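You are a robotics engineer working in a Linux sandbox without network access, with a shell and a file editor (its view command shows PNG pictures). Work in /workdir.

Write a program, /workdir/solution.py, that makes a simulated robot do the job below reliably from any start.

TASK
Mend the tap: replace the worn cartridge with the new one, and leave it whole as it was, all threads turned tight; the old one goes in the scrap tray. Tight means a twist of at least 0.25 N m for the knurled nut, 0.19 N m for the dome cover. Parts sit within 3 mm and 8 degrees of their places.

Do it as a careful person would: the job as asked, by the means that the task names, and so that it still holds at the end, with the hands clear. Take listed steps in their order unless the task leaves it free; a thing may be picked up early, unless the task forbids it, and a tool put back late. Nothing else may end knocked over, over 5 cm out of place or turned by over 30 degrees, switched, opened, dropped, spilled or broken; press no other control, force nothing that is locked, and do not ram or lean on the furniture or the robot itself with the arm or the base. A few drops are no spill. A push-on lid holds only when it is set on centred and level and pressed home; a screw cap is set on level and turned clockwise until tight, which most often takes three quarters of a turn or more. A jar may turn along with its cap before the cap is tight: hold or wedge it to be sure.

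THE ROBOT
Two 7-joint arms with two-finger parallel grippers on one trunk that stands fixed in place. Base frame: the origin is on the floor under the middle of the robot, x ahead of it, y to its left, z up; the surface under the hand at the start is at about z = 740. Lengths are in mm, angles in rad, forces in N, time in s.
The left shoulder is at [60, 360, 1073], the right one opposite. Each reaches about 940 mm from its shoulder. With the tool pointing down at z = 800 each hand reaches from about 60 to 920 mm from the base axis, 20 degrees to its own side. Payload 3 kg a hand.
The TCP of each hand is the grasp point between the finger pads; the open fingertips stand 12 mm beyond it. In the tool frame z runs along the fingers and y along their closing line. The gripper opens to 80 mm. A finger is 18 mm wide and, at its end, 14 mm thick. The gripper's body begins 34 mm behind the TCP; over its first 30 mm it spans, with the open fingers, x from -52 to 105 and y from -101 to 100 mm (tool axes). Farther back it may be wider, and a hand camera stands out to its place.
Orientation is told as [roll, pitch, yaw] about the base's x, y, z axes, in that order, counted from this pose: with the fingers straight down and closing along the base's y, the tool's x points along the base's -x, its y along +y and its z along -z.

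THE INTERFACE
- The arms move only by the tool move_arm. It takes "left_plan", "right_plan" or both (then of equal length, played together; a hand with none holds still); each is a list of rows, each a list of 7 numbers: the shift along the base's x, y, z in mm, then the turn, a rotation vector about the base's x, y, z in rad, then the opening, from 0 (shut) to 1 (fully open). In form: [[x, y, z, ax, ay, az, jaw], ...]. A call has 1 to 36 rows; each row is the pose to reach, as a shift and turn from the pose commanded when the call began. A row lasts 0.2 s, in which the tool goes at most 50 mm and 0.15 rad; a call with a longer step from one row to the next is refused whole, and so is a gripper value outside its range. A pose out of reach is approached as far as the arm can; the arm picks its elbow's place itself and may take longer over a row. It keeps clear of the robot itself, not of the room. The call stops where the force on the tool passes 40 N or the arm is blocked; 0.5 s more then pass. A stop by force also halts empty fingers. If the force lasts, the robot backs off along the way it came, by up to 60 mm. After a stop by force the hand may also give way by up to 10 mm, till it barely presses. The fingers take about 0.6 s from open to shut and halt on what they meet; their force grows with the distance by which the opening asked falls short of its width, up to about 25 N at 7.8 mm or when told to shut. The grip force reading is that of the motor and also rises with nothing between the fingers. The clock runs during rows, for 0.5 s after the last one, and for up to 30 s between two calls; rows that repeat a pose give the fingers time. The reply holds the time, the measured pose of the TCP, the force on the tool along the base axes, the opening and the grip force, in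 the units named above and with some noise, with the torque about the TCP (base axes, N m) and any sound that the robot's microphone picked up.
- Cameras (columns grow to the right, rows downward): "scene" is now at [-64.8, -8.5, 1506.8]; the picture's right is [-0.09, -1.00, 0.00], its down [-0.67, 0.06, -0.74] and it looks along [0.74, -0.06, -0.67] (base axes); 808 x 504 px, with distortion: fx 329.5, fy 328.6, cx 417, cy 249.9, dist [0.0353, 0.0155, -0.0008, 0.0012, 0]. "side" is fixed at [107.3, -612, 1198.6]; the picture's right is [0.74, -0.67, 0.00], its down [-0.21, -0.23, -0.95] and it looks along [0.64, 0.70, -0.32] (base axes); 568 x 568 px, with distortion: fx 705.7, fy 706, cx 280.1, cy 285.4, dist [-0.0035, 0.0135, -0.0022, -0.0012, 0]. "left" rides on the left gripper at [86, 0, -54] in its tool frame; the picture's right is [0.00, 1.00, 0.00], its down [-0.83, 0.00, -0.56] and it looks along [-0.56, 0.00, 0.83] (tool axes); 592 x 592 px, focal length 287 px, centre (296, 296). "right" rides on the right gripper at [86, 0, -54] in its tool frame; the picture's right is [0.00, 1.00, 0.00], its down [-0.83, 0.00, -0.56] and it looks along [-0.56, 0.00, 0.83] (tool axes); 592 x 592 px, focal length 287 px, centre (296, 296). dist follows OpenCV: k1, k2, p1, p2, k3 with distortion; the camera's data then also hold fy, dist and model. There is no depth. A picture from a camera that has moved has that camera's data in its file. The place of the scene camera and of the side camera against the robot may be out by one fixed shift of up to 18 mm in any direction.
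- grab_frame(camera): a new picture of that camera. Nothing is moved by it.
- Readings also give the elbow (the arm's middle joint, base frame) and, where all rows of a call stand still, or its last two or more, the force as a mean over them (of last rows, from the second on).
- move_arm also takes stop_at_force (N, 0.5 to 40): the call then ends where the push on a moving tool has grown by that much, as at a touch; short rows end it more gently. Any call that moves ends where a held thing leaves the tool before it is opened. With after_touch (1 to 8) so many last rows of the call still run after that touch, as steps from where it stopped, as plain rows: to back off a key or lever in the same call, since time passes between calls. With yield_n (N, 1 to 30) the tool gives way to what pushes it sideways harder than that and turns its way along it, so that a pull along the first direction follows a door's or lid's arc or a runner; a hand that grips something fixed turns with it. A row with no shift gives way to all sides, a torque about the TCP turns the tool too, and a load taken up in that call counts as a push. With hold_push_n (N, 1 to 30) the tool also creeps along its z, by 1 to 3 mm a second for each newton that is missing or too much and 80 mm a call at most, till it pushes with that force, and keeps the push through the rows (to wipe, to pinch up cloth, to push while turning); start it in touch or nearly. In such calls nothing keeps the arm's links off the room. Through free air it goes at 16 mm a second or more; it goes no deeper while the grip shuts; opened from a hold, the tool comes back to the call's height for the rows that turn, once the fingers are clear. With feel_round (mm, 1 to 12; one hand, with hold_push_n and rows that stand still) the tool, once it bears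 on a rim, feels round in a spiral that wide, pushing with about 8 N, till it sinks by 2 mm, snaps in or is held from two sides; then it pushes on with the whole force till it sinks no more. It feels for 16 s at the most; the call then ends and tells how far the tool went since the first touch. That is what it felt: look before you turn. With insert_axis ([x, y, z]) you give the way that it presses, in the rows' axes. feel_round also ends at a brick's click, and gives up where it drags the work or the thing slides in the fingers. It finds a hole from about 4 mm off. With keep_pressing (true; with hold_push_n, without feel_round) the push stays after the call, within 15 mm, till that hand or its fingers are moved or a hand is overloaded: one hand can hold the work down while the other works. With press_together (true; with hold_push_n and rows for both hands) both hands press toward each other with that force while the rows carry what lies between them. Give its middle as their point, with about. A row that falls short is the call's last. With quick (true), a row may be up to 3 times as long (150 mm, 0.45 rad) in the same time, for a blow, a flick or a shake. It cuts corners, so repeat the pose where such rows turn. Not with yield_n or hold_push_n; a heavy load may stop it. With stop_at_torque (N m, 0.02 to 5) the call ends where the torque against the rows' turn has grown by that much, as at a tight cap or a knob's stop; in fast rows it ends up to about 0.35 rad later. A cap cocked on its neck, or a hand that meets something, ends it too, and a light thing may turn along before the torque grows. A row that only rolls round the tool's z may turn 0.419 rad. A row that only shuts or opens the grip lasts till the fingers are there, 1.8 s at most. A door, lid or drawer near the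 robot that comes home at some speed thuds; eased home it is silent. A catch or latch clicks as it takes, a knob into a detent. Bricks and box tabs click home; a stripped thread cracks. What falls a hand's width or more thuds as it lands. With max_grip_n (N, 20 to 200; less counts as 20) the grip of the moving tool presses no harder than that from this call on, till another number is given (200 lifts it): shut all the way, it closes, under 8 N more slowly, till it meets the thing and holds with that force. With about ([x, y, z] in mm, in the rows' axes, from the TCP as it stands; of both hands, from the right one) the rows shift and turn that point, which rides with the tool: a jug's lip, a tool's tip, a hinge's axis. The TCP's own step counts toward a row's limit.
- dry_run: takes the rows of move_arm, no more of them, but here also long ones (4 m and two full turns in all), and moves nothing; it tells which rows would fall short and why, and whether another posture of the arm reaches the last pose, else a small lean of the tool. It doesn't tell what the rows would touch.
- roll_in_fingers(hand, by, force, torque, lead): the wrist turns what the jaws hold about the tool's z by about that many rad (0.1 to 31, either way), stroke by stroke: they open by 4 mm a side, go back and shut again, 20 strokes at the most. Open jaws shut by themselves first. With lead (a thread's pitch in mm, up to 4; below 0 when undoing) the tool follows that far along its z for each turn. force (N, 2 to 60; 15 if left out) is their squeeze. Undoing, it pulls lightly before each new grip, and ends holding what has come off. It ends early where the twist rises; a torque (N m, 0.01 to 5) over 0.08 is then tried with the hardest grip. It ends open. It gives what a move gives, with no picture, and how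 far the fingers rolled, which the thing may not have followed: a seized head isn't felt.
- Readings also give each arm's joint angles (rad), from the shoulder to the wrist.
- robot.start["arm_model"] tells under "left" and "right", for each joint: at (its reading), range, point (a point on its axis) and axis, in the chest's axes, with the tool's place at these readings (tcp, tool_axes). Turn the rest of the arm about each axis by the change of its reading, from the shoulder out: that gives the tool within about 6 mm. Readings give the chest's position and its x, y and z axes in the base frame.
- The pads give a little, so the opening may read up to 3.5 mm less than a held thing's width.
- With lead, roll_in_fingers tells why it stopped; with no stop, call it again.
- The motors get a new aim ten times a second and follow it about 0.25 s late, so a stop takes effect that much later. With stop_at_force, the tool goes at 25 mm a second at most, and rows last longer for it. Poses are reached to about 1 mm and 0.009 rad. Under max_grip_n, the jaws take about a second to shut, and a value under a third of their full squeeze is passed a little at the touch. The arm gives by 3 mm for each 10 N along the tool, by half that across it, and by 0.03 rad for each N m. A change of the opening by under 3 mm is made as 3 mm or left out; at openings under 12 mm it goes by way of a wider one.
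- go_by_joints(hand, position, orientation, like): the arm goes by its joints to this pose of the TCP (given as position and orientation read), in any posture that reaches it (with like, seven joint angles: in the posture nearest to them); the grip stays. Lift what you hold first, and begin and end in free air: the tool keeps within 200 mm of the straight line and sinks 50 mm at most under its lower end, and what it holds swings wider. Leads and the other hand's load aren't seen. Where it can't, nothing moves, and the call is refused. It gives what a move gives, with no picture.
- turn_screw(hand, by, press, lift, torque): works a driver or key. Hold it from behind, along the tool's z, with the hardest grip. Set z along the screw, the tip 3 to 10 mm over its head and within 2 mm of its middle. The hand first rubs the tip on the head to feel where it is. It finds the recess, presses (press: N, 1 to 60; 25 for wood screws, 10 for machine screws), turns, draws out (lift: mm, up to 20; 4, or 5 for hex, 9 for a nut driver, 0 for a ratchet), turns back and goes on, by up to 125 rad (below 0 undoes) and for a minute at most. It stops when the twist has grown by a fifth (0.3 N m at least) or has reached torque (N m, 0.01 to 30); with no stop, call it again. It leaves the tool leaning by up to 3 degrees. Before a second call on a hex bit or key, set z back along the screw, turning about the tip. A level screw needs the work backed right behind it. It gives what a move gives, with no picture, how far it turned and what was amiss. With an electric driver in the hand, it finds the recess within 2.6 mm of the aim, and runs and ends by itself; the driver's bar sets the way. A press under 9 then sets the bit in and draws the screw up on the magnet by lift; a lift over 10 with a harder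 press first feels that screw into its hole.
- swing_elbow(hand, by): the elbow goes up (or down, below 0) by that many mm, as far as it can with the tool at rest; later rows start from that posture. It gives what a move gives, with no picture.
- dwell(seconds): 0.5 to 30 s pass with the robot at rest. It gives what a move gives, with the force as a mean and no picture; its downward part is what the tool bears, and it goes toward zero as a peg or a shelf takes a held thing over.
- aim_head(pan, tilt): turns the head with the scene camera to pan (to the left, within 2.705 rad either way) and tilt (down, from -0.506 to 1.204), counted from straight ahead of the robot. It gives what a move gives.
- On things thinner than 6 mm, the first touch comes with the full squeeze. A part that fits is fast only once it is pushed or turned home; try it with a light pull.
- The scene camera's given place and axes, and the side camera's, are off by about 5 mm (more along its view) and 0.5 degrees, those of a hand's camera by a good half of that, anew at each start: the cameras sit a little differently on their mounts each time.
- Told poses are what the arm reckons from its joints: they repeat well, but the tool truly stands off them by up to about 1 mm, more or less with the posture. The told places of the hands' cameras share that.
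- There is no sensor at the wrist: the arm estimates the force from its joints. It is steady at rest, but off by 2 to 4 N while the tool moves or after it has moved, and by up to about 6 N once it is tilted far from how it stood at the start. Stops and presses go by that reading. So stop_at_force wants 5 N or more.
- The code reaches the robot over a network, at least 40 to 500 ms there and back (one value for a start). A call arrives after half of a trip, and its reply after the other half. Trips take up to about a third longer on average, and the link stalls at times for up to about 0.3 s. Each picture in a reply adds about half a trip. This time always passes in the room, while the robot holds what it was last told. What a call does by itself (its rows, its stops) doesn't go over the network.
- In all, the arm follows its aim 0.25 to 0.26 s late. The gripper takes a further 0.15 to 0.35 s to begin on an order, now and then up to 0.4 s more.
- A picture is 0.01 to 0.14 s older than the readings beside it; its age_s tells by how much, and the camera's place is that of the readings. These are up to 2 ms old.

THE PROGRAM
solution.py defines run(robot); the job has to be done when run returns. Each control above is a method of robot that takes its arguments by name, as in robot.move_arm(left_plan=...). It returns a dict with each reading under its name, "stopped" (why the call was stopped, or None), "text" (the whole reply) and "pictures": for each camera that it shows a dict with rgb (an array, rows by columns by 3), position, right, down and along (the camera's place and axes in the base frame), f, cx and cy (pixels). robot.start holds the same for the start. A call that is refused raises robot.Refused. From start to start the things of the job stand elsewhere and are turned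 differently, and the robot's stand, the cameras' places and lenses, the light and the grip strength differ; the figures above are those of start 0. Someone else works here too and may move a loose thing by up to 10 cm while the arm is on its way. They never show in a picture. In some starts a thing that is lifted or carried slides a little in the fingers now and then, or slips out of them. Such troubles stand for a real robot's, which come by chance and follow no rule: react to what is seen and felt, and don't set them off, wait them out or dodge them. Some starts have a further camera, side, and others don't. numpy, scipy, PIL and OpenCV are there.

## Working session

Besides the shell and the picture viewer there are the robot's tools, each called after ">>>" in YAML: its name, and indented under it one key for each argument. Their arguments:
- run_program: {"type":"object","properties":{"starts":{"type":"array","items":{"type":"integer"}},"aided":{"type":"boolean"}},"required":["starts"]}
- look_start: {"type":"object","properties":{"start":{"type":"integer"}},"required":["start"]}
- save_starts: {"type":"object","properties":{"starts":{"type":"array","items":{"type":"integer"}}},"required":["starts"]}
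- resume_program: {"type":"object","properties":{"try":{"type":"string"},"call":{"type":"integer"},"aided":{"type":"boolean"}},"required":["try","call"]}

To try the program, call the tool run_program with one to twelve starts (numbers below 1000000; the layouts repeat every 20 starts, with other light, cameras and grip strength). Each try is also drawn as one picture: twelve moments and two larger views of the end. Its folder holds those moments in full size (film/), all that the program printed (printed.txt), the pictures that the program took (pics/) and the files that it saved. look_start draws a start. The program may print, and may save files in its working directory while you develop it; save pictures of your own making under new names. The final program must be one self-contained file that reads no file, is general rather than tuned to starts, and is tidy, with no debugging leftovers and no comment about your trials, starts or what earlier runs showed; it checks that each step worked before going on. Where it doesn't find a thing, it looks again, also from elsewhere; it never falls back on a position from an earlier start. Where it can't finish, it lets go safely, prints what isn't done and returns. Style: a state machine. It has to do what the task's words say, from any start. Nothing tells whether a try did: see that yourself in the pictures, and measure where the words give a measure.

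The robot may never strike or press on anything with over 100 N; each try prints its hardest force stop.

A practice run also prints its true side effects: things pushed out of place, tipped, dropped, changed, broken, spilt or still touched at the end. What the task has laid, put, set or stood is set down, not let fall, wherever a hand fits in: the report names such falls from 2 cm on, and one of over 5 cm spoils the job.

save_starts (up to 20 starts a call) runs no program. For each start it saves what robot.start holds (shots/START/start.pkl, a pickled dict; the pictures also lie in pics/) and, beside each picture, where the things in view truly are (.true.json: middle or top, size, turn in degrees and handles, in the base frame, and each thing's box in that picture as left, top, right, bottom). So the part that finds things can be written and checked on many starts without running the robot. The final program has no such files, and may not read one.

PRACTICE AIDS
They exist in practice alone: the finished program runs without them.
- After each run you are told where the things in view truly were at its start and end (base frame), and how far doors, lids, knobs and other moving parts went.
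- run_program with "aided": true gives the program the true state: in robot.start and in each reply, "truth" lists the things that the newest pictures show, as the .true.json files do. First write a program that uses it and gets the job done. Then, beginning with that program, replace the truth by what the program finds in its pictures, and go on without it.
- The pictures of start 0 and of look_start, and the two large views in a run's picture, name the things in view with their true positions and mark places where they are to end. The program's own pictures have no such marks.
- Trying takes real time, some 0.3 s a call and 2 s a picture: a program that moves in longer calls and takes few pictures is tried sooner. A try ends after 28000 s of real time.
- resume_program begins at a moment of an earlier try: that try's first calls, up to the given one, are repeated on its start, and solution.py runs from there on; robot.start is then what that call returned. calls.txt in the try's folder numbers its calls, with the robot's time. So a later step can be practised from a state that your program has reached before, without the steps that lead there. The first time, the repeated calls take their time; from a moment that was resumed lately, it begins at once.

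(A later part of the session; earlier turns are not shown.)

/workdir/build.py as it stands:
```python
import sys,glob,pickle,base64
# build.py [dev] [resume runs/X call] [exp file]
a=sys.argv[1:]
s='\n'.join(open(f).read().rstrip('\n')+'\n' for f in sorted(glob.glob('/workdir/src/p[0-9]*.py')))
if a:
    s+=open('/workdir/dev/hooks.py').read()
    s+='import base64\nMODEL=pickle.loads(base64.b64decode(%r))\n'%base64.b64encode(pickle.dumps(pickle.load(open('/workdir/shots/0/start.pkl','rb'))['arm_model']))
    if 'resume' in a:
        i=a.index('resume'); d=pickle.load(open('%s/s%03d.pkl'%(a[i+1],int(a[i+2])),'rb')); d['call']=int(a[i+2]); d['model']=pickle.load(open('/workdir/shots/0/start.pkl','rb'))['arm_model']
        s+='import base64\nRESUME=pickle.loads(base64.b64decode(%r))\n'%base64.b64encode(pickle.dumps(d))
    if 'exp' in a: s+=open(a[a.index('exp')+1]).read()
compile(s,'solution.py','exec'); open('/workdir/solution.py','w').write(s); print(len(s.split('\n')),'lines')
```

```bash
cd /workdir && sed -n 900,1209p src/p4_job.py; cat dev/x15.py; ls runs/057_start19 | head; tail -30 runs/057_start19/printed.txt
```

```text
            self.arm.shift(-3.0)
        return next(shift for shift in shifts if not would_roll(pose, shift))

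    def drag(self):
        """Where the fingers cannot get round a part, push or draw it into the open."""
        arm, part = self.arm, self.part
        pose, self.astray = self.loose[part], True
        shift = self.get_hold(pose)
        arm.move(arm.aim.position + shift, step=4, stop_at_force=22)
        if arm.opening > 3:
            arm.set_fingers(HANDLE_OPENING)
        self.loose[part] = Pose(pose.position + shift, pose.axes)
        self.rise()
        return State.CHECK_PLACE

    def meeting(self, giver, taker):
        """Stances of two hands that face each other, the taker's with its usual grip on the held part."""
        part, offer = self.part, self.held.inverse()
        fingers = offer.outward(hand_cloud(part.width + 12))
        takes = [Pose(part.grip * UP, turned(spin)) for spin in span(np.pi, np.pi / 12)[1:]]
        middle = min(self.tap.outward(MEETING_PLACES), key=lambda point: abs(point[1]))
        level = Rotation.from_rotvec([-taker.outer_side * np.pi / 2, 0, 0]).as_matrix()
        obstacles, ranked = self.obstacles(part), []
        for take in filter(self.clear_of_handle, takes):
            room = clearance(fingers, take, part.width + 16)
            for roll in span(np.pi, np.pi / 6)[1:] if room > 4 else ():
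                poses = [Pose(middle, level @ turned(roll)).times(hand) for hand in (offer, take)]
                if all(clearance(obstacles, pose, FULL_OPENING) > 15 for pose in poses):
                    stances = [Stance.of(pose) for pose in poses]
                    for arm, stance in zip((giver, taker), stances):
                        stance.yaw = arm.wrist_yaw(stance.yaw, middle)
                    ranked.append((sum((stance.yaw + 0.4 * arm.outer_side) ** 2
                                       for arm, stance in zip((giver, taker), stances)) - room / 3, stances))
        for _, (offered, taken) in sorted(ranked, key=lambda entry: entry[0])[:30]:
            if giver.can_reach(offered, middle[2]) and taker.can_reach(taken, middle[2]):
                return offered, taken
        return None

    def hand_over(self):
        """Turn a part the right way up: the other hand takes it from its top."""
        giver, part = self.arm, self.part
        taker, = (arm for arm in self.arms if arm is not giver)
        self.rise()
        stances = self.meeting(giver, taker)
        if stances is None:     # where it stands, the giving arm may be in the other one's way
            self.travel(self.rest_place(giver), 0.0)
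            stances = self.meeting(giver, taker)
        if stances is None:
            return State.PUT_DOWN
        offered, taken = stances
        self.travel(offered.point, offered.yaw)
        giver.go(lean=offered.lean, cant=offered.cant)
        self.check_grip()
        taker.go(taken.point + 170 * taken.axes[:, 2], taken.yaw, opening=part.width + 16)
        try:
            taker.go(lean=taken.lean, cant=taken.cant)
            taker.go(taken.point + 45 * taken.axes[:, 2], step=20)
            if all(taker.move(taken.point, step=4, stop_at_force=10) for _ in range(2)):
                raise Trouble(f'the other hand does not get round the {part.name}')
            taker.set_fingers(0, max_grip_n=200)
            if abs(taker.opening - part.width) > 4:
                taker.set_fingers(part.width + 16)
                raise Trouble(f'the other hand has not got the {part.name}')
            held = giver.pose.times(self.held).seen_from(taker.pose)
            self.let_go()
            self.arm, self.held = taker, held
        finally:
            self.back_off(giver if self.arm is taker else taker)
            self.arm.go(lean=0.0, cant=0.0)
        self.look_at_held()
        self.spot = self.choose_spot(self.reaches_goal(taker))
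        return State.PUT_DOWN

    def back_off(self, arm):
        """Draw an empty hand back along its fingers, and take it to its resting place."""
        arm.move(arm.aim.along(60).position, step=8)
        arm.move(arm.aim.along(110).position)
        arm.move(lean=0.0, cant=0.0)
        arm.move(self.rest_place(arm), 0.0)
        arm.untwist()

    # ---- states: putting the tap together

    def fitting_yaw(self):
        arm = self.arm
        if self.part.key:
            return arm.wrist_yaw(self.tap.yaw - self.held.yaw, self.tap.position)
        return arm.easy_yaw(self.tap.position) + STROKE / 2

    def seat(self):
        """Lower the held part into its place on the tap."""
        arm, part = self.arm, self.part
        entry = self.board + (NEW.seat + NEW.height if self.stack else COLLAR_HEIGHT)
        home = self.board + part.seat + PITCH * part.turns + (1 if part is LEVER else 0)
        for _ in range(3):
            self.look_at_tap(self.fitting_yaw() if part.key else self.tap.yaw + arm.outer_side * np.pi / 2)
            self.travel(self.tap.position, self.fitting_yaw())
            arm.go(at_height(self.tap.position, entry + 8 - self.held.position[2]), step=15)
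            if not self.look_at_held():
                raise Trouble(f'the {part.name} has slid in the fingers')
            self.centre_over_tap(entry + 2.5)
            arm.listen()
            if self.sink(home):
                self.stack.append(part)
                self.astray = False
                return State.FASTEN
            arm.move(at_height(arm.aim.position, entry + 8 - self.held.position[2]), step=5)
        raise Trouble(f'the {part.name} does not go into its place')

    def centre_over_tap(self, height):
        arm = self.arm
        yaw = self.fitting_yaw()
        arm.move(at_height(self.tap.position, height) - hand_axes(yaw) @ self.held.position, yaw, step=3)
        for _ in range(3):
            miss = at_height(self.tap.position - self.foot, 0)
            if np.linalg.norm(miss) < 0.4:
                break
            arm.move(arm.aim.position + 0.5 * miss)

    def sink(self, home):
        """Lower the part till its foot is at this height, feeling for the way where it catches."""
        arm = self.arm
        for attempt in range(4):
            arm.shift(home - 2.5 - self.foot[2], step=1.5, stop_at_force=8)
            self.check_grip()
            if self.foot[2] < home + 1.8:
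                return True
            if attempt < 3 and self.is_blocked():
                arm.feel_in(3)
        return False

    def fasten(self):
        part, caught = self.part, True
        if part.turns:
            self.screw_on()
        elif part is LEVER:
            caught = self.press_home()
        else:
            self.let_go()
        self.rise()
        if not (caught and self.sits_home(part)):
            print(f'The {part.name} is not home; it comes off again.')
            return State.TAKE_OFF
        if part is NEW:
            self.straighten()
        self.fastened.add(part)
        self.proud = 0.0
        return State.CHOOSE

    def sits_home(self, part):
        """Whether the part is seen at the height and the yaw of its place."""
        view = self.look_at_tap()
        wanted = self.seat_pose(part)
        rough = keyed([view], part, wanted) if part is LEVER else wanted
        fitted = refine([view], part.whole, rough, [0.3, 0.3, 3, 0, 0, 0.1 * bool(part.key)])
        (edges, _), seen = best_of((match(view, part.whole, pose), pose) for pose in (wanted, fitted))
        return (edges > 0.35 and abs(seen.position[2] - wanted.position[2]) < (5.5 if part is NEW else 2.0)
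                and abs(wrapped(seen.yaw - wanted.yaw)) < 0.09)

    def straighten(self):
        """Turn the seated cartridge to the middle of its play, so that its stem stands square for the lever."""
        arm = self.arm
        for _ in range(3):
            askew = stem_turn(self.look_at_tap(), self.seat_pose(NEW))
            if abs(askew) < STEM_PLAY:
                return
            self.lower_round_seated(arm.yaw)
            self.grip(max_grip_n=200)
            arm.move(yaw=arm.yaw - askew, rest=1)
            self.let_go()

    def released_twist(self):
        """Let go, and tell the twist that the fingers had on the part."""
        holding = self.arm.twist
        self.let_go()
        return holding - self.arm.twist

    def screw_on(self):
        """Run the part down its thread, then turn it tight."""
        arm, part = self.arm, self.part
        first_yaw = arm.easy_yaw(self.tap.position) + STROKE / 2
        lowest = self.tap.position + (part.seat + part.grip) * UP
        if not self.held:
            self.look_at_tap(first_yaw)
            self.lower_round_seated(first_yaw, 2.0)
            self.grip()
        left, snug, enough = arm.pose.position[2] - lowest[2], False, []
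        for _ in range(3 * part.turns + 20):
            if snug:
                twist = self.tighten()
                if twist > TWIST_MARGIN * part.tight:
                    enough.append(twist)
                if twist > END_TWIST or len(enough) == 6:   # weak fingers may slide before that twist
                    print(f'The {part.name} is tight at {max(enough):.2f} N m.')
                    self.tight.add(part)
                    return
                snug = twist > 0.12 or bool(enough)
            else:
                snug = self.run_down()
                left -= PITCH * (first_yaw - arm.yaw) / (2 * np.pi)
            arm.move(lowest + max(left, 0.5) * UP)
            if not snug:
                arm.move(yaw=first_yaw, turn=0.4)
            self.grip(max_grip_n=200 if snug else 20)
        self.let_go()
        raise Trouble(f'the {part.name} does not get tight')

    def run_down(self):
        """One stroke to the right with a light grip; True if the thread seems to be at its end."""
        arm = self.arm
        arm.shift(-1.5, max_grip_n=20)
        stopped = arm.shift(-PITCH * STROKE / (2 * np.pi), yaw=arm.yaw - STROKE, turn=0.3, stop_at_torque=0.35)
        return self.released_twist() > 0.15 or bool(stopped)

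    def tighten(self):
        """Turn on by small steps, pressing down so that the tap stays put.  Returns the twist."""
        arm = self.arm
        arm.shift(-2.0)
        idle = arm.twist
        for _ in range(4):
            arm.move(yaw=arm.yaw - 0.02)
            if arm.twist - idle > END_TWIST:
                break
        return self.released_twist()

    @property
    def snapped(self):
        """Whether the lever was heard to snap on, and not to pop off since."""
        return self.arm.heard('snap', 'pop') == 'snap'

    def press_home(self):
        """Press the lever on till it has snapped and stays under a light pull; True if it does."""
        arm = self.arm
        if self.held:
            self.let_go()
        for pull in (2.0, 1.5, 1.5, 1.5):
            self.press_lever()
            if self.snapped and self.bears_pull(pull):
                return True
            print('The lever has not caught; it is pressed again.')
            arm.listen()
        return False

    def press_lever(self):
        """Press on the lever's hub with the shut fingertips, harder step by step."""
        arm = self.arm
        top = self.tap.position + (LEVER.seat + 28 + FINGERTIP) * UP
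        self.travel(top, arm.yaw, 0)
        arm.go(top + 3 * UP, step=10)
        for _ in range(14):
            if arm.shift(-2, step=1, rest=1) or (self.snapped and arm.push > FIRM_PRESS):
                break
        arm.move(top + 20 * UP, step=4)

    def bears_pull(self, pull):
        """Whether the lever stays on its stem while the hand tries to rise with it by so much."""
        arm = self.arm
        self.lower_round_seated(self.lever_yaw())
        self.grip(max_grip_n=200)
        height = arm.pose.position[2]
        arm.shift(pull, step=1, rest=1)
        risen = arm.pose.position[2] - height
        arm.shift(-pull)
        self.let_go()
        self.rise()
        return risen < 0.5 and self.snapped

    # ---- states: mishaps and ending

    def free_hand(self):
        """Open the fingers unless they carry a part, and rise."""
        arm = self.arm
        arm.adopt_pose()
        if self.held and self.slipped and self.part not in self.stack:
            self.loose[self.part] = Pose(self.ground(self.foot) + 18 * UP, TOPPLED).along(-self.part.middle)
            self.retakes = 2
        if self.slipped or self.part in self.stack:
            self.held = None
        self.slipped = False
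        if not self.held and arm.opening_asked == 0:
            arm.set_fingers(arm.opening + 14)
        self.rise()

    def recover(self):
        self.free_hand()
        if not self.measured:
            return State.FIND_TAP
        if self.held:
            self.spot = self.free_spot([self.arm])
            return State.PUT_DOWN
        return State.CHOOSE if self.tray else State.FIND_KIT

    def give_up(self):
        """Set down what the hand still carries."""
        self.free_hand()
        if self.held:
            ground = next(iter(self.free_spots([self.arm])), self.ground(self.foot))
            self.travel(ground, self.arm.wrist_yaw(self.arm.yaw, ground))
            self.feel_down(self.touch_point(ground, self.arm.aim.axes) - 8 * UP, 2, 8)
            self.let_go()
        return State.WITHDRAW

    def withdraw(self):
        self.use(self.arm)
        self.travel(self.rest_place(self.arm), 0.0, FULL_OPENING)
        return State.END


def run(robot):
    Job(robot).run()
# stop once the fallen part is in a proper place
def _exp(job,first):
    ch=Job.choose
    def choose(s):
        r=ch(s)
        return State.WITHDRAW if not s.astray else r
    Job.choose=choose
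    return first
EXPERIMENT=_exp; FAILURES_ALLOWED=2; STEPS_ALLOWED=25
calls.txt
film
film.png
log.txt
m375.pkl
m389.pkl
m392.pkl
m396.pkl
m399.pkl
m402.pkl
[633 1234s] Not done: the new cartridge is not fast in its place; the knurled nut is not fast in its place; the dome cover is not fast in its place; the lever is not fast in its place.
```

```bash
cd /workdir && python build.py dev resume runs/056_start19 372 exp dev/x15.py
```

```text
2331 lines
```

>>> resume_program:
  try: "056_start19"
  call: 372
  aided: true

```text
start 19: the program ran to its end; ended at 816 s after 56 calls; force stops 0; side effects: none; picture: runs/058_start19/film.png
truly, at the start (base frame, mm): new cartridge middle [552.0, -157.0, 788.0], turned 135.0 degrees; dome cover middle [690.0, 95.0, 869.0], turned -90.0 degrees; mixer lever middle [651.0, 95.0, 902.0], turned -90.0 degrees; scrap top [687.0, -138.0, 756.0], turned -161.0 degrees; scrap tray middle [687.0, -138.0, 766.0], turned -161.0 degrees; old mixer tap middle [626.0, 95.0, 810.0], turned -90.0 degrees; tap kit board middle [620.0, 95.0, 746.0], turned -90.0 degrees
truly, at the end (base frame, mm): new cartridge middle [527.0, 76.0, 770.0], turned 80.0 degrees; knurled nut middle [671.0, 275.0, 759.0], turned -91.0 degrees; dome cover middle [571.0, 276.0, 764.0], turned -22.0 degrees; mixer lever middle [574.0, -325.0, 769.0], turned 11.0 degrees; worn cartridge middle [684.0, -140.0, 792.0], turned -90.0 degrees; scrap top [687.0, -138.0, 756.0], turned -161.0 degrees; folded work shorts middle [652.0, -536.0, 764.0], turned -89.0 degrees; folded work shorts middle [634.0, -551.0, 748.0], turned -91.0 degrees
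[408 744s] DRAG: there is no room for the hand at the new cartridge
[418 775s] DRAG: there is no room for the hand at the new cartridge
[427 803s] DRAG: there is no room for the hand at the new cartridge
[428 816s] Not done: the new cartridge is not fast in its place; the knurled nut is not fast in its place; the dome cover is not fast in its place; the lever is not fast in its place.
```

```bash
cd /workdir && cat runs/058_start19/log.txt | cut -c1-220 | tail -80; ls runs/058_start19 runs/058_start19/pics
```

```text
 385  687.5    move l 7 [  0.    0.  158.4] 0.00  -> [494.3, 39.7, 952.7] [0.0, -0.684, 1.201] F [-0.8, 0.5, -1.1] Mz -0.23 op 0.0 25.3 
 385  687.5 STATE CHECK_PLACE new cartridge left
 386  689.3    move l 6 [0. 0. 0.] 0.00  -> [493.8, 39.3, 952.4] [0.0, -0.007, 1.201] F [-1.4, 1.8, -1.4] Mz -0.04 op 0.0 25.3 
 387  692.9    move l 14 [-94.3 447.  140. ] -1.20  -> [399.4, 486.9, 1092.4] [0.002, -0.007, 0.003] F [-1.4, 0.2, -1.6] Mz 0.01 op 0.0 25.3 
 387  692.9 TWISTED left [ 2.1  0.7 -2.5  2.6  0.4  1.2 -0.7]
 388  697.9    go_b l 0   {'hand': 'left', 'position': [399.4, 486.9, 1092.4], 'orientation': [0.002, -0.007, 0.003], 'like': [0.119, -0.26, 0.086, 2.194, 0.023, 1.208, 0.194]} -> [399.1, 486.5, 1092.7] [0.005, -0.012, 0
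 388  697.9 UNTWIST left [-0.  -0.6 -0.3  2.6 -0.2  1.2 -0.2]
 390  702.3    move l 14 [ 112.9 -449.1 -140.5] -0.88  -> [512.2, 38.9, 951.8] [0.0, 0.007, -0.876] F [-0.9, 1.5, -0.6] Mz -0.04 op 0.0 24.7 
 391  703.9    move l 1 [-0.2 -1.5  0.4] -0.00  -> [511.7, 35.9, 952.0] [-0.007, 0.0, -0.885] F [0.1, 1.4, -0.6] Mz 0.01 op 0.0 24.8 
 392  703.9    picture left
 394  708.2    move l 16 [-2.3 32.5  0. ] 1.90  -> [509.4, 68.5, 952.2] [-0.002, -0.004, 1.019] F [-2.0, 0.4, -0.7] Mz 0.02 op 0.0 25.2 
 395  708.2    picture left
 395  708.2 ASKEW 0.28 0.36 new cartridge tilt 84 mid [507.1  64.9 764.7] | truth [527.0, 76.0, 770.0] 90
 397  715.2    move l 2 [ 17.1 -18.   40. ] -0.00  -> [526.2, 51.2, 992.4] [0.0, -0.005, 1.017] F [-3.2, 1.5, -0.2] Mz -0.15 op 0.0 24.4 
 398  715.2    picture left
 398  715.2 LEADS [(61, 535, 73)] | truth [527.0, 76.0, 770.0]
 400  731.2    move l 17 [ 19.8   4.4 -40. ] -1.97  -> [546.2, 54.8, 952.5] [-0.009, -0.003, -0.96] F [-1.3, 1.3, 0.2] Mz -0.04 op 0.0 24.5 
 401  732.0    move l 1 [ 0.5  1.4 -0.3] 0.01  -> [547.3, 56.8, 952.2] [0.005, -0.001, -0.951] F [-1.2, 0.9, 0.0] Mz -0.05 op 0.0 24.9 
 402  732.0    picture left
 404  737.0    move l 19 [-5.2 35.3  0. ] 2.20  -> [541.3, 91.6, 952.3] [0.004, 0.002, 1.25] F [-0.1, 1.4, -1.9] Mz 0.16 op 0.0 25.1 
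 405  737.0    picture left
 405  737.0 ASKEW 0.61 0.71 new cartridge tilt 91 mid [525.6  74.  768. ] | truth [527.0, 76.0, 770.0] 90
 405  737.0 LOCATE new cartridge [561.   67.3 768.6] yaw -102.5 tilt 91.0 ERR [35.5 -8.9 22.6] -92.5 truetilt 90
 405  737.0 STATE PICK_UP new cartridge left
 407  744.0    move l 9 [ 33.2 302.7  20. ] 0.00  -> [575.3, 394.5, 972.6] [0.004, 0.003, 1.246] F [-2.6, -0.3, -1.6] Mz -0.09 op 0.0 25.4 
 408  744.0    picture left
 408  744.0 SPOT [568.2 375.2 752.2]
 408  744.0 STANCE None
 408  744.0 STATE DRAG new cartridge left
 408  744.0 STANCE None
 408  744.0 STANCE None
 408  744.0 STANCE None
 408  744.0 STANCE None
 408  744.0 PRINT DRAG: there is no room for the hand at the new cartridge
 408  744.0 STATE RECOVER new cartridge left
 409  756.1    move l 2 [0. 0. 0.] 0.00  -> [575.3, 394.8, 971.6] [0.004, 0.002, 1.246] F [-2.5, 0.1, -1.8] Mz -0.13 op 14.0 0.0 
 409  756.1 STATE CHOOSE new cartridge left
 409  756.1 STATE CHECK_PLACE new cartridge left
 411  760.8    move l 19 [ -29.8 -338.4  -20.4] -2.20  -> [545.9, 56.4, 951.4] [0.003, 0.002, -0.951] F [-1.9, 1.3, -1.9] Mz 0.01 op 14.0 0.0 
 412  760.8    picture left
 414  765.7    move l 19 [-5.2 35.3  0. ] 2.20  -> [540.3, 91.2, 951.8] [-0.002, -0.005, 1.255] F [-0.6, 0.3, -1.2] Mz 0.12 op 14.0 0.0 
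 415  765.7    picture left
 415  765.7 ASKEW 0.63 0.53 new cartridge tilt 88 mid [525.   73.8 770.1] | truth [527.0, 76.0, 770.0] 90
 415  765.7 LOCATE new cartridge [560.4  67.7 769.1] yaw 85.2 tilt 88.4 ERR [34.9 -8.6 23.1] 95.2 truetilt 90
 415  765.7 STATE PICK_UP new cartridge left
 417  774.8    move l 9 [ 34.3 302.7  20. ] 0.00  -> [574.9, 394.5, 971.2] [0.004, 0.002, 1.246] F [-1.6, -0.6, -0.4] Mz -0.05 op 14.0 0.1 
 418  774.8    picture left
 418  774.8 SPOT [568.2 375.2 752.2]
 418  774.8 STANCE None
 418  774.8 STATE DRAG new cartridge left
 418  774.8 STANCE None
 418  774.8 STANCE None
 418  774.8 STANCE None
 418  774.8 STANCE None
 418  774.8 PRINT DRAG: there is no room for the hand at the new cartridge
 418  774.8 STATE RECOVER new cartridge left
 418  774.8 STATE CHOOSE new cartridge left
 418  774.8 STATE CHECK_PLACE new cartridge left
 420  789.9    move l 19 [ -30.  -338.5  -19. ] -2.20  -> [544.7, 56.2, 952.6] [-0.004, -0.003, -0.951] F [-2.1, 1.3, -0.8] Mz 0.03 op 14.0 0.1 
 421  789.9    picture left
 423  794.8    move l 19 [-5.2 35.3  0. ] 2.20  -> [538.9, 91.3, 952.2] [-0.004, -0.002, 1.251] F [-1.0, 0.5, -1.3] Mz 0.05 op 14.0 0.0 
 424  794.8    picture left
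 424  794.8 ASKEW 0.63 0.70 new cartridge tilt 91 mid [525.4  73.9 768.8] | truth [527.0, 76.0, 770.0] 90
 424  794.8 LOCATE new cartridge [560.8  67.1 769.3] yaw -102.3 tilt 90.7 ERR [35.3 -9.1 23.3] -92.3 truetilt 90
 424  794.8 STATE PICK_UP new cartridge left
 426  803.3    move l 9 [ 35.  302.8  20. ] -0.00  -> [574.3, 394.1, 972.5] [-0.004, 0.0, 1.246] F [-3.1, -1.0, -1.7] Mz 0.05 op 14.0 0.0 
 427  803.3    picture left
 427  803.3 SPOT [568.2 375.2 752.2]
 427  803.3 STANCE None
 427  803.3 STATE DRAG new cartridge left
 427  803.3 STANCE None
 427  803.3 STANCE None
 427  803.3 STANCE None
 427  803.3 STANCE None
 427  803.3 PRINT DRAG: there is no room for the hand at the new cartridge
 427  803.3 STATE GIVE_UP new cartridge left
 427  803.3 STATE WITHDRAW new cartridge left
 428  816.2    move l 11 [-174.3   91.6  119.7] -1.25  -> [400.1, 485.9, 1092.2] [0.0, -0.007, 0.002] F [-0.8, 0.8, 0.2] Mz 0.07 op 79.7 0.2 
 428  816.2 PRINT Not done: the new cartridge is not fast in its place; the knurled nut is not fast in its place; the dome cover is not fast in its place; the lever is not fast in its place.
 428  816.2 END cpu 78
runs/058_start19:
calls.txt
film
film.png
log.txt
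m375.pkl
m392.pkl
m395.pkl
m398.pkl
m402.pkl
m405.pkl
m408.pkl
m412.pkl
m415.pkl
m418.pkl
m421.pkl
m424.pkl
m427.pkl
pics
printed.txt
s372.pkl
s375.pkl
s385.pkl
s405.pkl
s408.pkl
s409.pkl
s415.pkl
s418.pkl
s424.pkl
s427.pkl
solution.py

runs/058_start19/pics:
418_left.json
418_left.png
421_left.json
421_left.png
439_left.json
439_left.png
442_left.json
442_left.png
445_left.json
445_left.png
450_left.json
450_left.png
453_left.json
453_left.png
456_left.json
456_left.png
460_left.json
460_left.png
463_left.json
463_left.png
467_left.json
467_left.png
470_left.json
470_left.png
473_left.json
473_left.png
476_left.json
476_left.png
```

View /workdir/runs/058_start19/film.png

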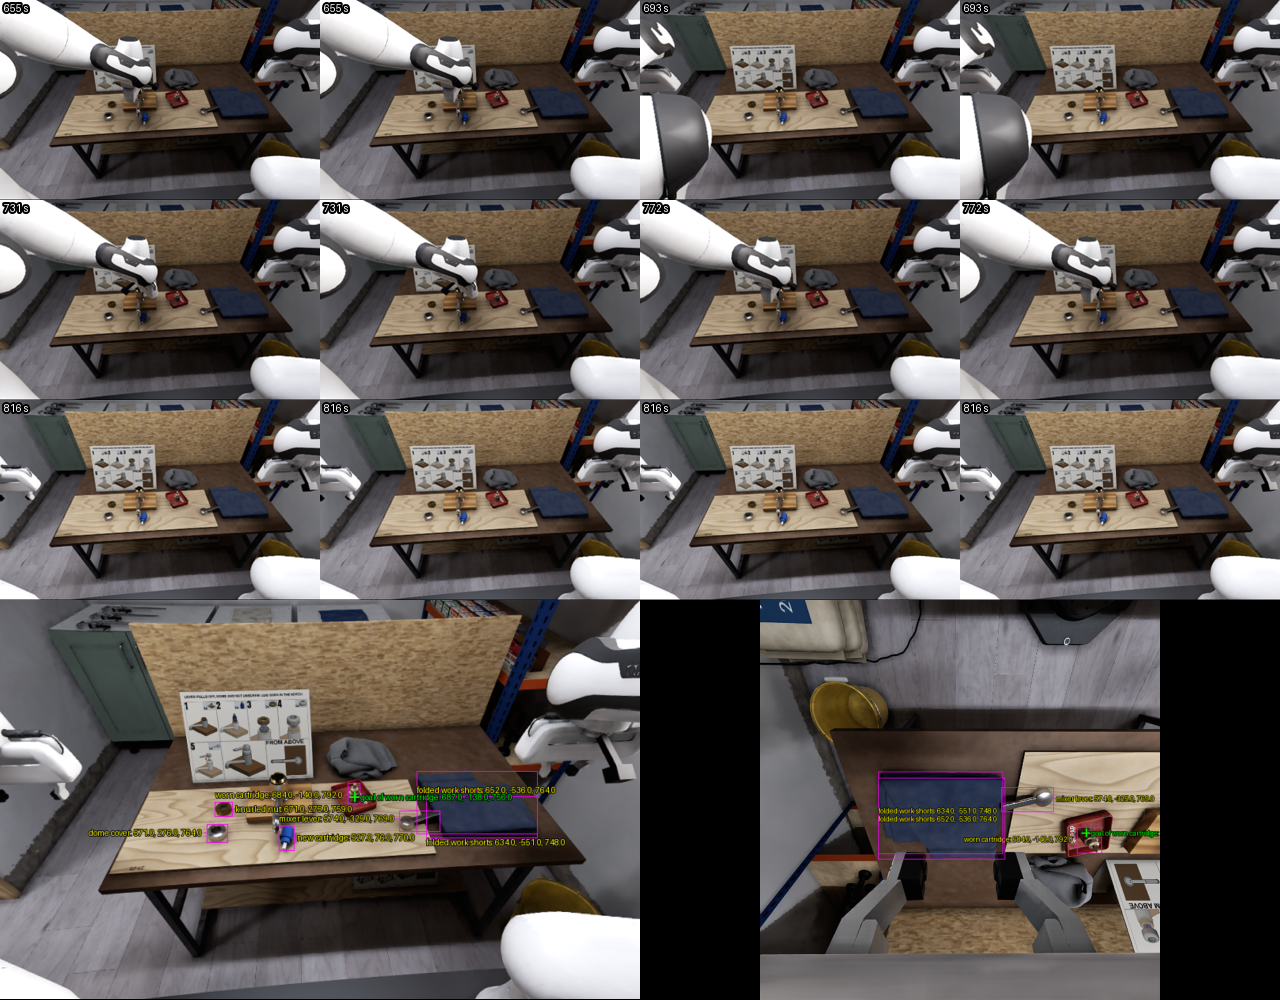

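```bash
cd /workdir && cat runs/058_start19/log.txt | cut -c1-220 | head -30; cat /tmp/d.py; cat src/p1_kit.py
```

```text
 372    0.0 STATE PICK_UP new cartridge left
 374  657.8    move l 9 [ 34.8 310.3  20. ] 0.00  -> [574.2, 395.0, 972.1] [0.002, 0.0, 1.293] F [-1.7, -0.8, 0.2] Mz 0.02 op 33.7 0.1 
 375  657.8    picture left
 375  657.8 SPOT [568.2 375.2 752.2]
 375  657.8 STANCE None
 375  657.8 STATE DRAG new cartridge left
 375  657.8 STANCE None
 375  657.8 STANCE None
 375  657.8 STANCE None
 376  657.8 STANCE (array([528.3,  50.4, 786. ]), np.float64(1.2), np.float64(-0.68), 0.0)
 377  673.4    move l 10 [ -45.5 -344.1  -20. ] -0.09  -> [528.0, 49.9, 952.0] [-0.002, -0.004, 1.204] F [-1.3, 1.8, 0.4] Mz 0.05 op 0.0 24.6 
 378  675.4    move l 6 [0. 0. 0.] 0.00  -> [527.9, 50.3, 952.4] [-0.002, -0.679, 1.202] F [0.0, 1.5, 0.6] Mz -0.15 op 0.0 24.7 
 379  677.3    move l 6 [   0.    -0.  -144.9] 0.00  -> [528.0, 50.8, 806.8] [-0.002, -0.679, 1.204] F [0.5, 1.9, 1.8] Mz -0.05 op 0.0 24.8 
 380  680.3    move l 25 [  0.    0.  -29.3] 0.00 {'stop_at_force': 6} -> [528.5, 49.8, 796.8] [-0.002, -0.679, 1.202] F [1.9, 1.6, 2.2] Mz 0.0 op 0.0 24.7 ['stopped in row 12 (left hand): the force on the tool changed b
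 381  681.3    move l 2 [ 0.   0.  -2.5] 0.00  -> [528.4, 49.4, 796.6] [0.0, -0.686, 1.201] F [1.2, 0.7, 5.9] Mz -0.04 op 0.0 25.0 
 382  682.2    move l 1 [0.  0.  2.5] 0.00  -> [528.6, 50.7, 796.9] [0.002, -0.686, 1.201] F [1.9, 0.9, 2.3] Mz -0.06 op 0.0 24.7 
 383  683.0    move l 1 [ 0.  0. -3.] 0.00  -> [528.6, 48.7, 796.2] [0.0, -0.684, 1.199] F [1.1, -0.1, 8.2] Mz -0.06 op 0.0 25.0 
 384  685.4    move l 9 [-34.2 -11.1   0. ] 0.00 {'stop_at_force': 22} -> [494.1, 39.8, 793.9] [0.0, -0.686, 1.201] F [1.4, 0.6, 1.2] Mz -0.05 op 0.0 24.6 
 385  687.5    move l 7 [  0.    0.  158.4] 0.00  -> [494.3, 39.7, 952.7] [0.0, -0.684, 1.201] F [-0.8, 0.5, -1.1] Mz -0.23 op 0.0 25.3 
 385  687.5 STATE CHECK_PLACE new cartridge left
 386  689.3    move l 6 [0. 0. 0.] 0.00  -> [493.8, 39.3, 952.4] [0.0, -0.007, 1.201] F [-1.4, 1.8, -1.4] Mz -0.04 op 0.0 25.3 
 387  692.9    move l 14 [-94.3 447.  140. ] -1.20  -> [399.4, 486.9, 1092.4] [0.002, -0.007, 0.003] F [-1.4, 0.2, -1.6] Mz 0.01 op 0.0 25.3 
 387  692.9 TWISTED left [ 2.1  0.7 -2.5  2.6  0.4  1.2 -0.7]
 388  697.9    go_b l 0   {'hand': 'left', 'position': [399.4, 486.9, 1092.4], 'orientation': [0.002, -0.007, 0.003], 'like': [0.119, -0.26, 0.086, 2.194, 0.023, 1.208, 0.194]} -> [399.1, 486.5, 1092.7] [0.005, -0.012, 0
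 388  697.9 UNTWIST left [-0.  -0.6 -0.3  2.6 -0.2  1.2 -0.2]
 390  702.3    move l 14 [ 112.9 -449.1 -140.5] -0.88  -> [512.2, 38.9, 951.8] [0.0, 0.007, -0.876] F [-0.9, 1.5, -0.6] Mz -0.04 op 0.0 24.7 
 391  703.9    move l 1 [-0.2 -1.5  0.4] -0.00  -> [511.7, 35.9, 952.0] [-0.007, 0.0, -0.885] F [0.1, 1.4, -0.6] Mz 0.01 op 0.0 24.8 
 392  703.9    picture left
 394  708.2    move l 16 [-2.3 32.5  0. ] 1.90  -> [509.4, 68.5, 952.2] [-0.002, -0.004, 1.019] F [-2.0, 0.4, -0.7] Mz 0.02 op 0.0 25.2 
 395  708.2    picture left
exec(open('/workdir/dev/lib.py').read())
K=int(sys.argv[1]); rng=np.random.default_rng(K)
class FA:
    shoulder=np.array([60,360,1073.]); wrist_middle=0.; wrist_play=2.7
    easy_yaw=Arm.easy_yaw; wrist_yaw=Arm.wrist_yaw
    def can_reach(s,*a): return True
j=Job.__new__(Job); j.tap=Pose(np.array([690,95,752.2]),turned(np.pi)); j.board=752.2; j.tray=Pose(np.array([687,-138,752.2]),turned(1.9)); j.stack=[]; j.arm=FA(); j.bad_stances=[]; j.held=None
j.hover=lambda *a:None
def plan(part,P):
    j.part=part; out=[]
    for n in range(8):
        j.loose={part:P}; floor,top=j.floor_and_top(P)
        if j.best_stance(j.grips(P,part.width+20,floor),part.width+20,floor): return out+['GRIP']
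        sh=j.ways_to_room(P)
        if part is LEVER and j.hover_to_drag(P,j.handle_holds(P),36): k,s='handle',sh[0]
        else:
            s=next((s for s in sh[:3] if j.hover_to_drag(P,j.rear_holds(P,s),0)),None); k='push'
            if s is None:
                if not j.hover_to_drag(P,j.crown_holds(P),0): return out+['NOROOM']
                k,s='crown',next(s for s in sh if not would_roll(P,s))
        out.append('%s(%d,%d)'%(k,*(s@j.tap.axes)[:2])); P=Pose(P.position+s,P.axes)
    return out+['...']
t0=time.time()
if K==0: print(plan(NEW,Pose(np.array([561.1,63,769.6]),pitched(-np.pi/2))),'%.0fs'%(time.time()-t0),flush=True)
while time.time()-t0<240:
    part=[NEW,NEW,NEW,DOME,LEVER][rng.integers(5)]; yaw=rng.uniform(-np.pi,np.pi)
    axes=turned(yaw)@(pitched(np.pi/2) if part is NEW else LEVER.lies[rng.integers(4)] if part is LEVER else pitched(np.pi*rng.integers(2)))
    m=j.tap.outward([rng.uniform(-85,200),rng.uniform(-135,135),0]); P=Pose(m,axes).along(-part.middle)
    pts=P.outward(part.whole.cloud); g=j.ground(pts)[:,2]
    if np.ptp(g)>1 or abs(g[0]-j.board)>1: continue
    P=Pose(P.position+(g[0]-pts[:,2].min())*UP,axes); t1=time.time()
    print(part.name[:6],j.tap.inward(m)[:2].round(),'yaw %.0f tilt %.0f'%(np.degrees(yaw),np.degrees(P.tilt)),*plan(part,P),'%.0fs'%(time.time()-t1),flush=True)

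# ------------------------------------------------------------------- the kit

def ring(radius, z, count=40, centre=(0.0, 0.0)):
    """Edge points of a level circle: rows of a point and its tangent."""
    a = (np.arange(count) + 0.5) * 2 * np.pi / count
    return np.c_[centre[0] + radius * np.cos(a), centre[1] + radius * np.sin(a),
                 np.full(count, z), -np.sin(a), np.cos(a), np.zeros(count)]


def line(start, end, count):
    start, way = np.array(start, float), np.subtract(end, start)
    share = (np.arange(count)[:, None] + 0.5) / count
    return np.c_[start + share * way, np.tile(unit(way), (count, 1))]


def path(corners, count):
    return np.vstack([line(a, b, count) for a, b in zip(corners, corners[1:])])


def rectangle(x0, x1, half_y, z, count):
    return path([(x0, -half_y, z), (x1, -half_y, z), (x1, half_y, z),
                 (x0, half_y, z), (x0, -half_y, z)], count)


@dataclass(eq=False)
class Shape:
    """What a camera sees of a thing, in the thing's own frame."""
    edges: np.ndarray
    solids: list = field(default_factory=list)   # tubes: inner and outer radius, foot, top
    skins: list = field(default_factory=list)    # pairs of a material and points on it
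    outlined: bool = False                       # the tubes' outlines count as edges too

    def raised(self, z):
        return Shape(self.edges + [0, 0, z, 0, 0, 0],
                     [(a, b, foot + z, top + z) for a, b, foot, top in self.solids],
                     [(material, points[:, :3] + z * UP) for material, points in self.skins],
                     self.outlined)

    def __add__(self, other):
        return Shape(np.vstack([self.edges, other.edges]), self.solids + other.solids,
                     self.skins + other.skins, self.outlined)

    @property
    def cloud(self):
        """Points all over the thing's outside."""
        rings = [ring(outer, z, 20) for _, outer, foot, top in self.solids
                 for z in np.linspace(foot, top, int((top - foot) / 8) + 2)]
        return np.vstack(rings + [self.edges])[:, :3]

    def visible(self, points, eye):
        rays = eye - points[:, :3]
        rays /= np.linalg.norm(rays, axis=1, keepdims=True)
        probes = points[:, None, :3] + rays[:, None] * np.arange(1.5, 150, 1.5)[:, None]
        radius, z = np.hypot(probes[..., 0], probes[..., 1]), probes[..., 2]
        free = np.ones(len(points), bool)
        for inner, outer, foot, top in self.solids:
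            free &= ~((radius > inner) & (radius < outer - 0.4)
                      & (z > foot + 0.4) & (z < top - 0.4)).any(1)
        return free

    def outlines(self, eye):
        """Where the tubes' sides turn away from this point."""
        away, lines = np.hypot(eye[0], eye[1]), []
        for _, outer, foot, top in self.solids:
            count = int((top - foot) * away / np.linalg.norm(eye) / 2)
            for side in (-1, 1) if count and away > outer else ():
                rim = outer * heading(np.arctan2(eye[1], eye[0]) + side * np.arccos(outer / away))
                lines.append(line(rim + foot * UP, rim + top * UP, count))
        return lines

    def seen_from(self, eye):
        """The shape without what it hides of itself from this point."""
        edges = np.vstack([self.edges] + (self.outlines(eye) if self.outlined else []))
        skins = [(material, points[self.visible(points, eye)]) for material, points in self.skins]
        return Shape(edges[self.visible(edges, eye)], self.solids, [skin for skin in skins if len(skin[1])],
                     self.outlined)


@dataclass(eq=False)
class Part:
    name: str
    shape: Shape            # what of it is round
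    width: float            # between the fingers
    waist: float            # the middle of the band that they take, above its foot
    grip: float             # the TCP above its foot
    height: float
    seat: float             # its foot above the tap's foot when it is home
    key: Shape = None       # what tells which way it points
    side: Shape = None      # what more of that shows when it does not stand upright
    lies: list = ()         # its attitudes on level ground, if its round shape alone does not tell them
    inside: Shape = None    # the walls of a hollow part, with the edges within
    most_tilt: float = np.pi    # at which it can come to rest
    likeness: float = 0.94      # from which it counts as seen when it lies askew
    turns: int = 0          # length of its thread
    tight: float = 0.0      # twist that the task asks for, N m

    @property
    def whole(self):
        return self.shape + self.key if self.key else self.shape

    @property
    def middle(self):
        return float(self.shape.edges[:, 2].mean())

    @property
    def diameters(self):
        return [2 * outer for _, outer, _, _ in self.shape.solids]

    @property
    def all_round(self):
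        """Its round shape as it is seen from any side."""
        if self.inside:
            return Shape(np.vstack([self.shape.edges, self.inside.edges]), self.inside.solids, outlined=True)
        return Shape(self.shape.edges, self.shape.solids, self.shape.skins, outlined=True)

    @property
    def from_any_side(self):
        return sum(filter(None, (self.key, self.side)), self.all_round)

    def shape_at(self, pose):
        """The whole shape to look for when it has this attitude."""
        return self.whole if pose.tilt < 0.5 else self.from_any_side


STEM = Shape(rectangle(-4.45, 4.45, 4.45, 71.5, 8))


def cartridge(name, material):
    lug = path([(17.4, -3.4, 37), (20.3, -3.4, 37), (20.3, 3.4, 37), (17.4, 3.4, 37)], 3)
    stem = rectangle(-4.45, 4.45, 4.45, 71.5, 4)
    solids = [(-1, 17.4, 0, 38), (-1, 12.3, 37, 52), (-1, 5, 51, 71)]
    body = Shape(np.vstack([ring(17.4, 38), ring(12.3, 52, 28), ring(17.3, 0)]), solids,
                 [(material, np.vstack([ring(15, 38, 10), ring(9, 52, 8), ring(17.4, 10, 9), ring(17.4, 26, 8)]))])
    key = Shape(np.vstack([lug, lug, stem]), solids,
                [(material, line((19, -3, 37), (19, 3, 37), 3))])
    return Part(name, body, width=24.5, waist=45, grip=52, height=72, seat=78, key=key,
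                most_tilt=0.6 * np.pi, likeness=0.77)


HANDLE_LENGTH = 100.0
LEVER = Part(
    'lever',
    Shape(np.vstack([ring(20, 23, 48), ring(21.8, 0)]),
          [(-1, 21.8, 0, 18), (-1, 20.3, 17, 23), (-1, 10, 22, 25)]),
    width=44, waist=10, grip=15, height=34, seat=133,
    key=Shape(np.vstack([ring(1.8, 26.6, 8, (8, 4)), ring(1.8, 26.6, 8, (8, -4)),
                         line((25, 8.4, 22.8), (99, 8.1, 34.4), 12),
                         line((25, -8.4, 22.8), (99, -8.1, 34.4), 12),
                         line((99, -8, 34.4), (99, 8, 34.4), 4),
                         rectangle(-4.8, 4.8, 4.8, 0, 3)])),
    side=Shape(np.vstack([line((25, y, 15.3), (99, y, 26.9), 12) for y in (-8.2, 8.2)])),
    lies=[pitched(droop) @ Rotation.from_rotvec([roll, 0, 0]).as_matrix()
          for roll, droop in ((0, 0), (1.56, 0.13), (-1.56, 0.13), (np.pi, -0.07))],
    likeness=0.92)
HANDLE = np.vstack([line((24, y, z), (99, y, z + 11.6), 25)[:, :3] for y in (-8, 0, 8) for z in (15, 22.8)])
DOME = Part(
    'dome cover',
    Shape(np.vstack([ring(26, 21.3), ring(14.25, 25.1), ring(27.5, 0)]),
          [(14.7, 27.5, 0, 19), (14.7, 20, 18, 24.5)]),
    width=55, waist=10, grip=15, height=25, seat=104, turns=2, tight=0.19,
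    inside=Shape(np.vstack([ring(25.2, 0), ring(20.8, 21.5), ring(14.1, 21.5)]),
                 [(25.6, 27.5, 0, 19), (22.5, 26, 18, 21.5), (14.7, 22.9, 21.3, 24.6)]))
NUT = Part(
    'knurled nut',
    Shape(np.vstack([ring(23.75, 14.2), ring(12.9, 14.2), ring(24.2, 0)]),
          [(13.3, 24.2, 0, 14)]),
    width=48.5, waist=7, grip=13.5, height=14, seat=106, turns=3, tight=0.25,
    inside=Shape(np.vstack([ring(21.2, 0), ring(21.2, 9.5), ring(12.9, 9.5)]),
                 [(21.7, 24.2, 0, 14), (13.3, 22.1, 9.3, 14)]))
WORN = cartridge('worn cartridge', 'rusty')
NEW = cartridge('new cartridge', 'blue')
PITCH = 1.5

BLOCK_HEIGHT = 32.0
BLOCK = Shape(rectangle(-55, 84.7, 99.8, BLOCK_HEIGHT, 20), [(-1, 27.3, 30, 104)],
              [('oak', lattice((-35, 15, 65), (-80, -55, 55, 80), (BLOCK_HEIGHT,)))])
BODY = Shape(np.vstack([ring(27.1, 104), ring(20.9, 115), ring(18.7, 115.5)]),
             [(18.9, 20.9, 103, 115)])
COLLAR_HEIGHT = 116.0
TRAY_FLOOR = 4.0
TRAY_HEIGHT = 28.0
TRAY = Shape(rectangle(-64, 64, 54, TRAY_HEIGHT, 12),
             skins=[('red', lattice((-45, 0, 45), (-35, 0, 35), (15,)))])

# In the tap's frame: the block's top with the spout, and the end of the room that is free behind the board.
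TAP_BULK = np.vstack([lattice(np.linspace(-55, 85, 15), span(100, 10), (BLOCK_HEIGHT,)),
                      lattice(np.arange(30, 190, 10), (-13, 0, 13), (60, 80, 100))])
ROOM_BEHIND = 112.0
BACKDROP = np.vstack([lattice((-ROOM_BEHIND - 0.45 * height,), span(600, 15), (height,))
                      for height in range(0, 290, 20)])


def tap_shape(stack, proud=0.0):
    """The tap on its block with these parts in their places, the topmost so much too high."""
    shape = BLOCK + BODY
    for part in stack:
        seated = (part.whole if part is LEVER else part.shape).raised(part.seat + proud * (part is stack[-1]))
        if part.turns:
            seated.solids = [(-1, *solid[1:]) for solid in seated.solids]
        shape = shape + Shape(seated.edges, seated.solids)
    return shape
```

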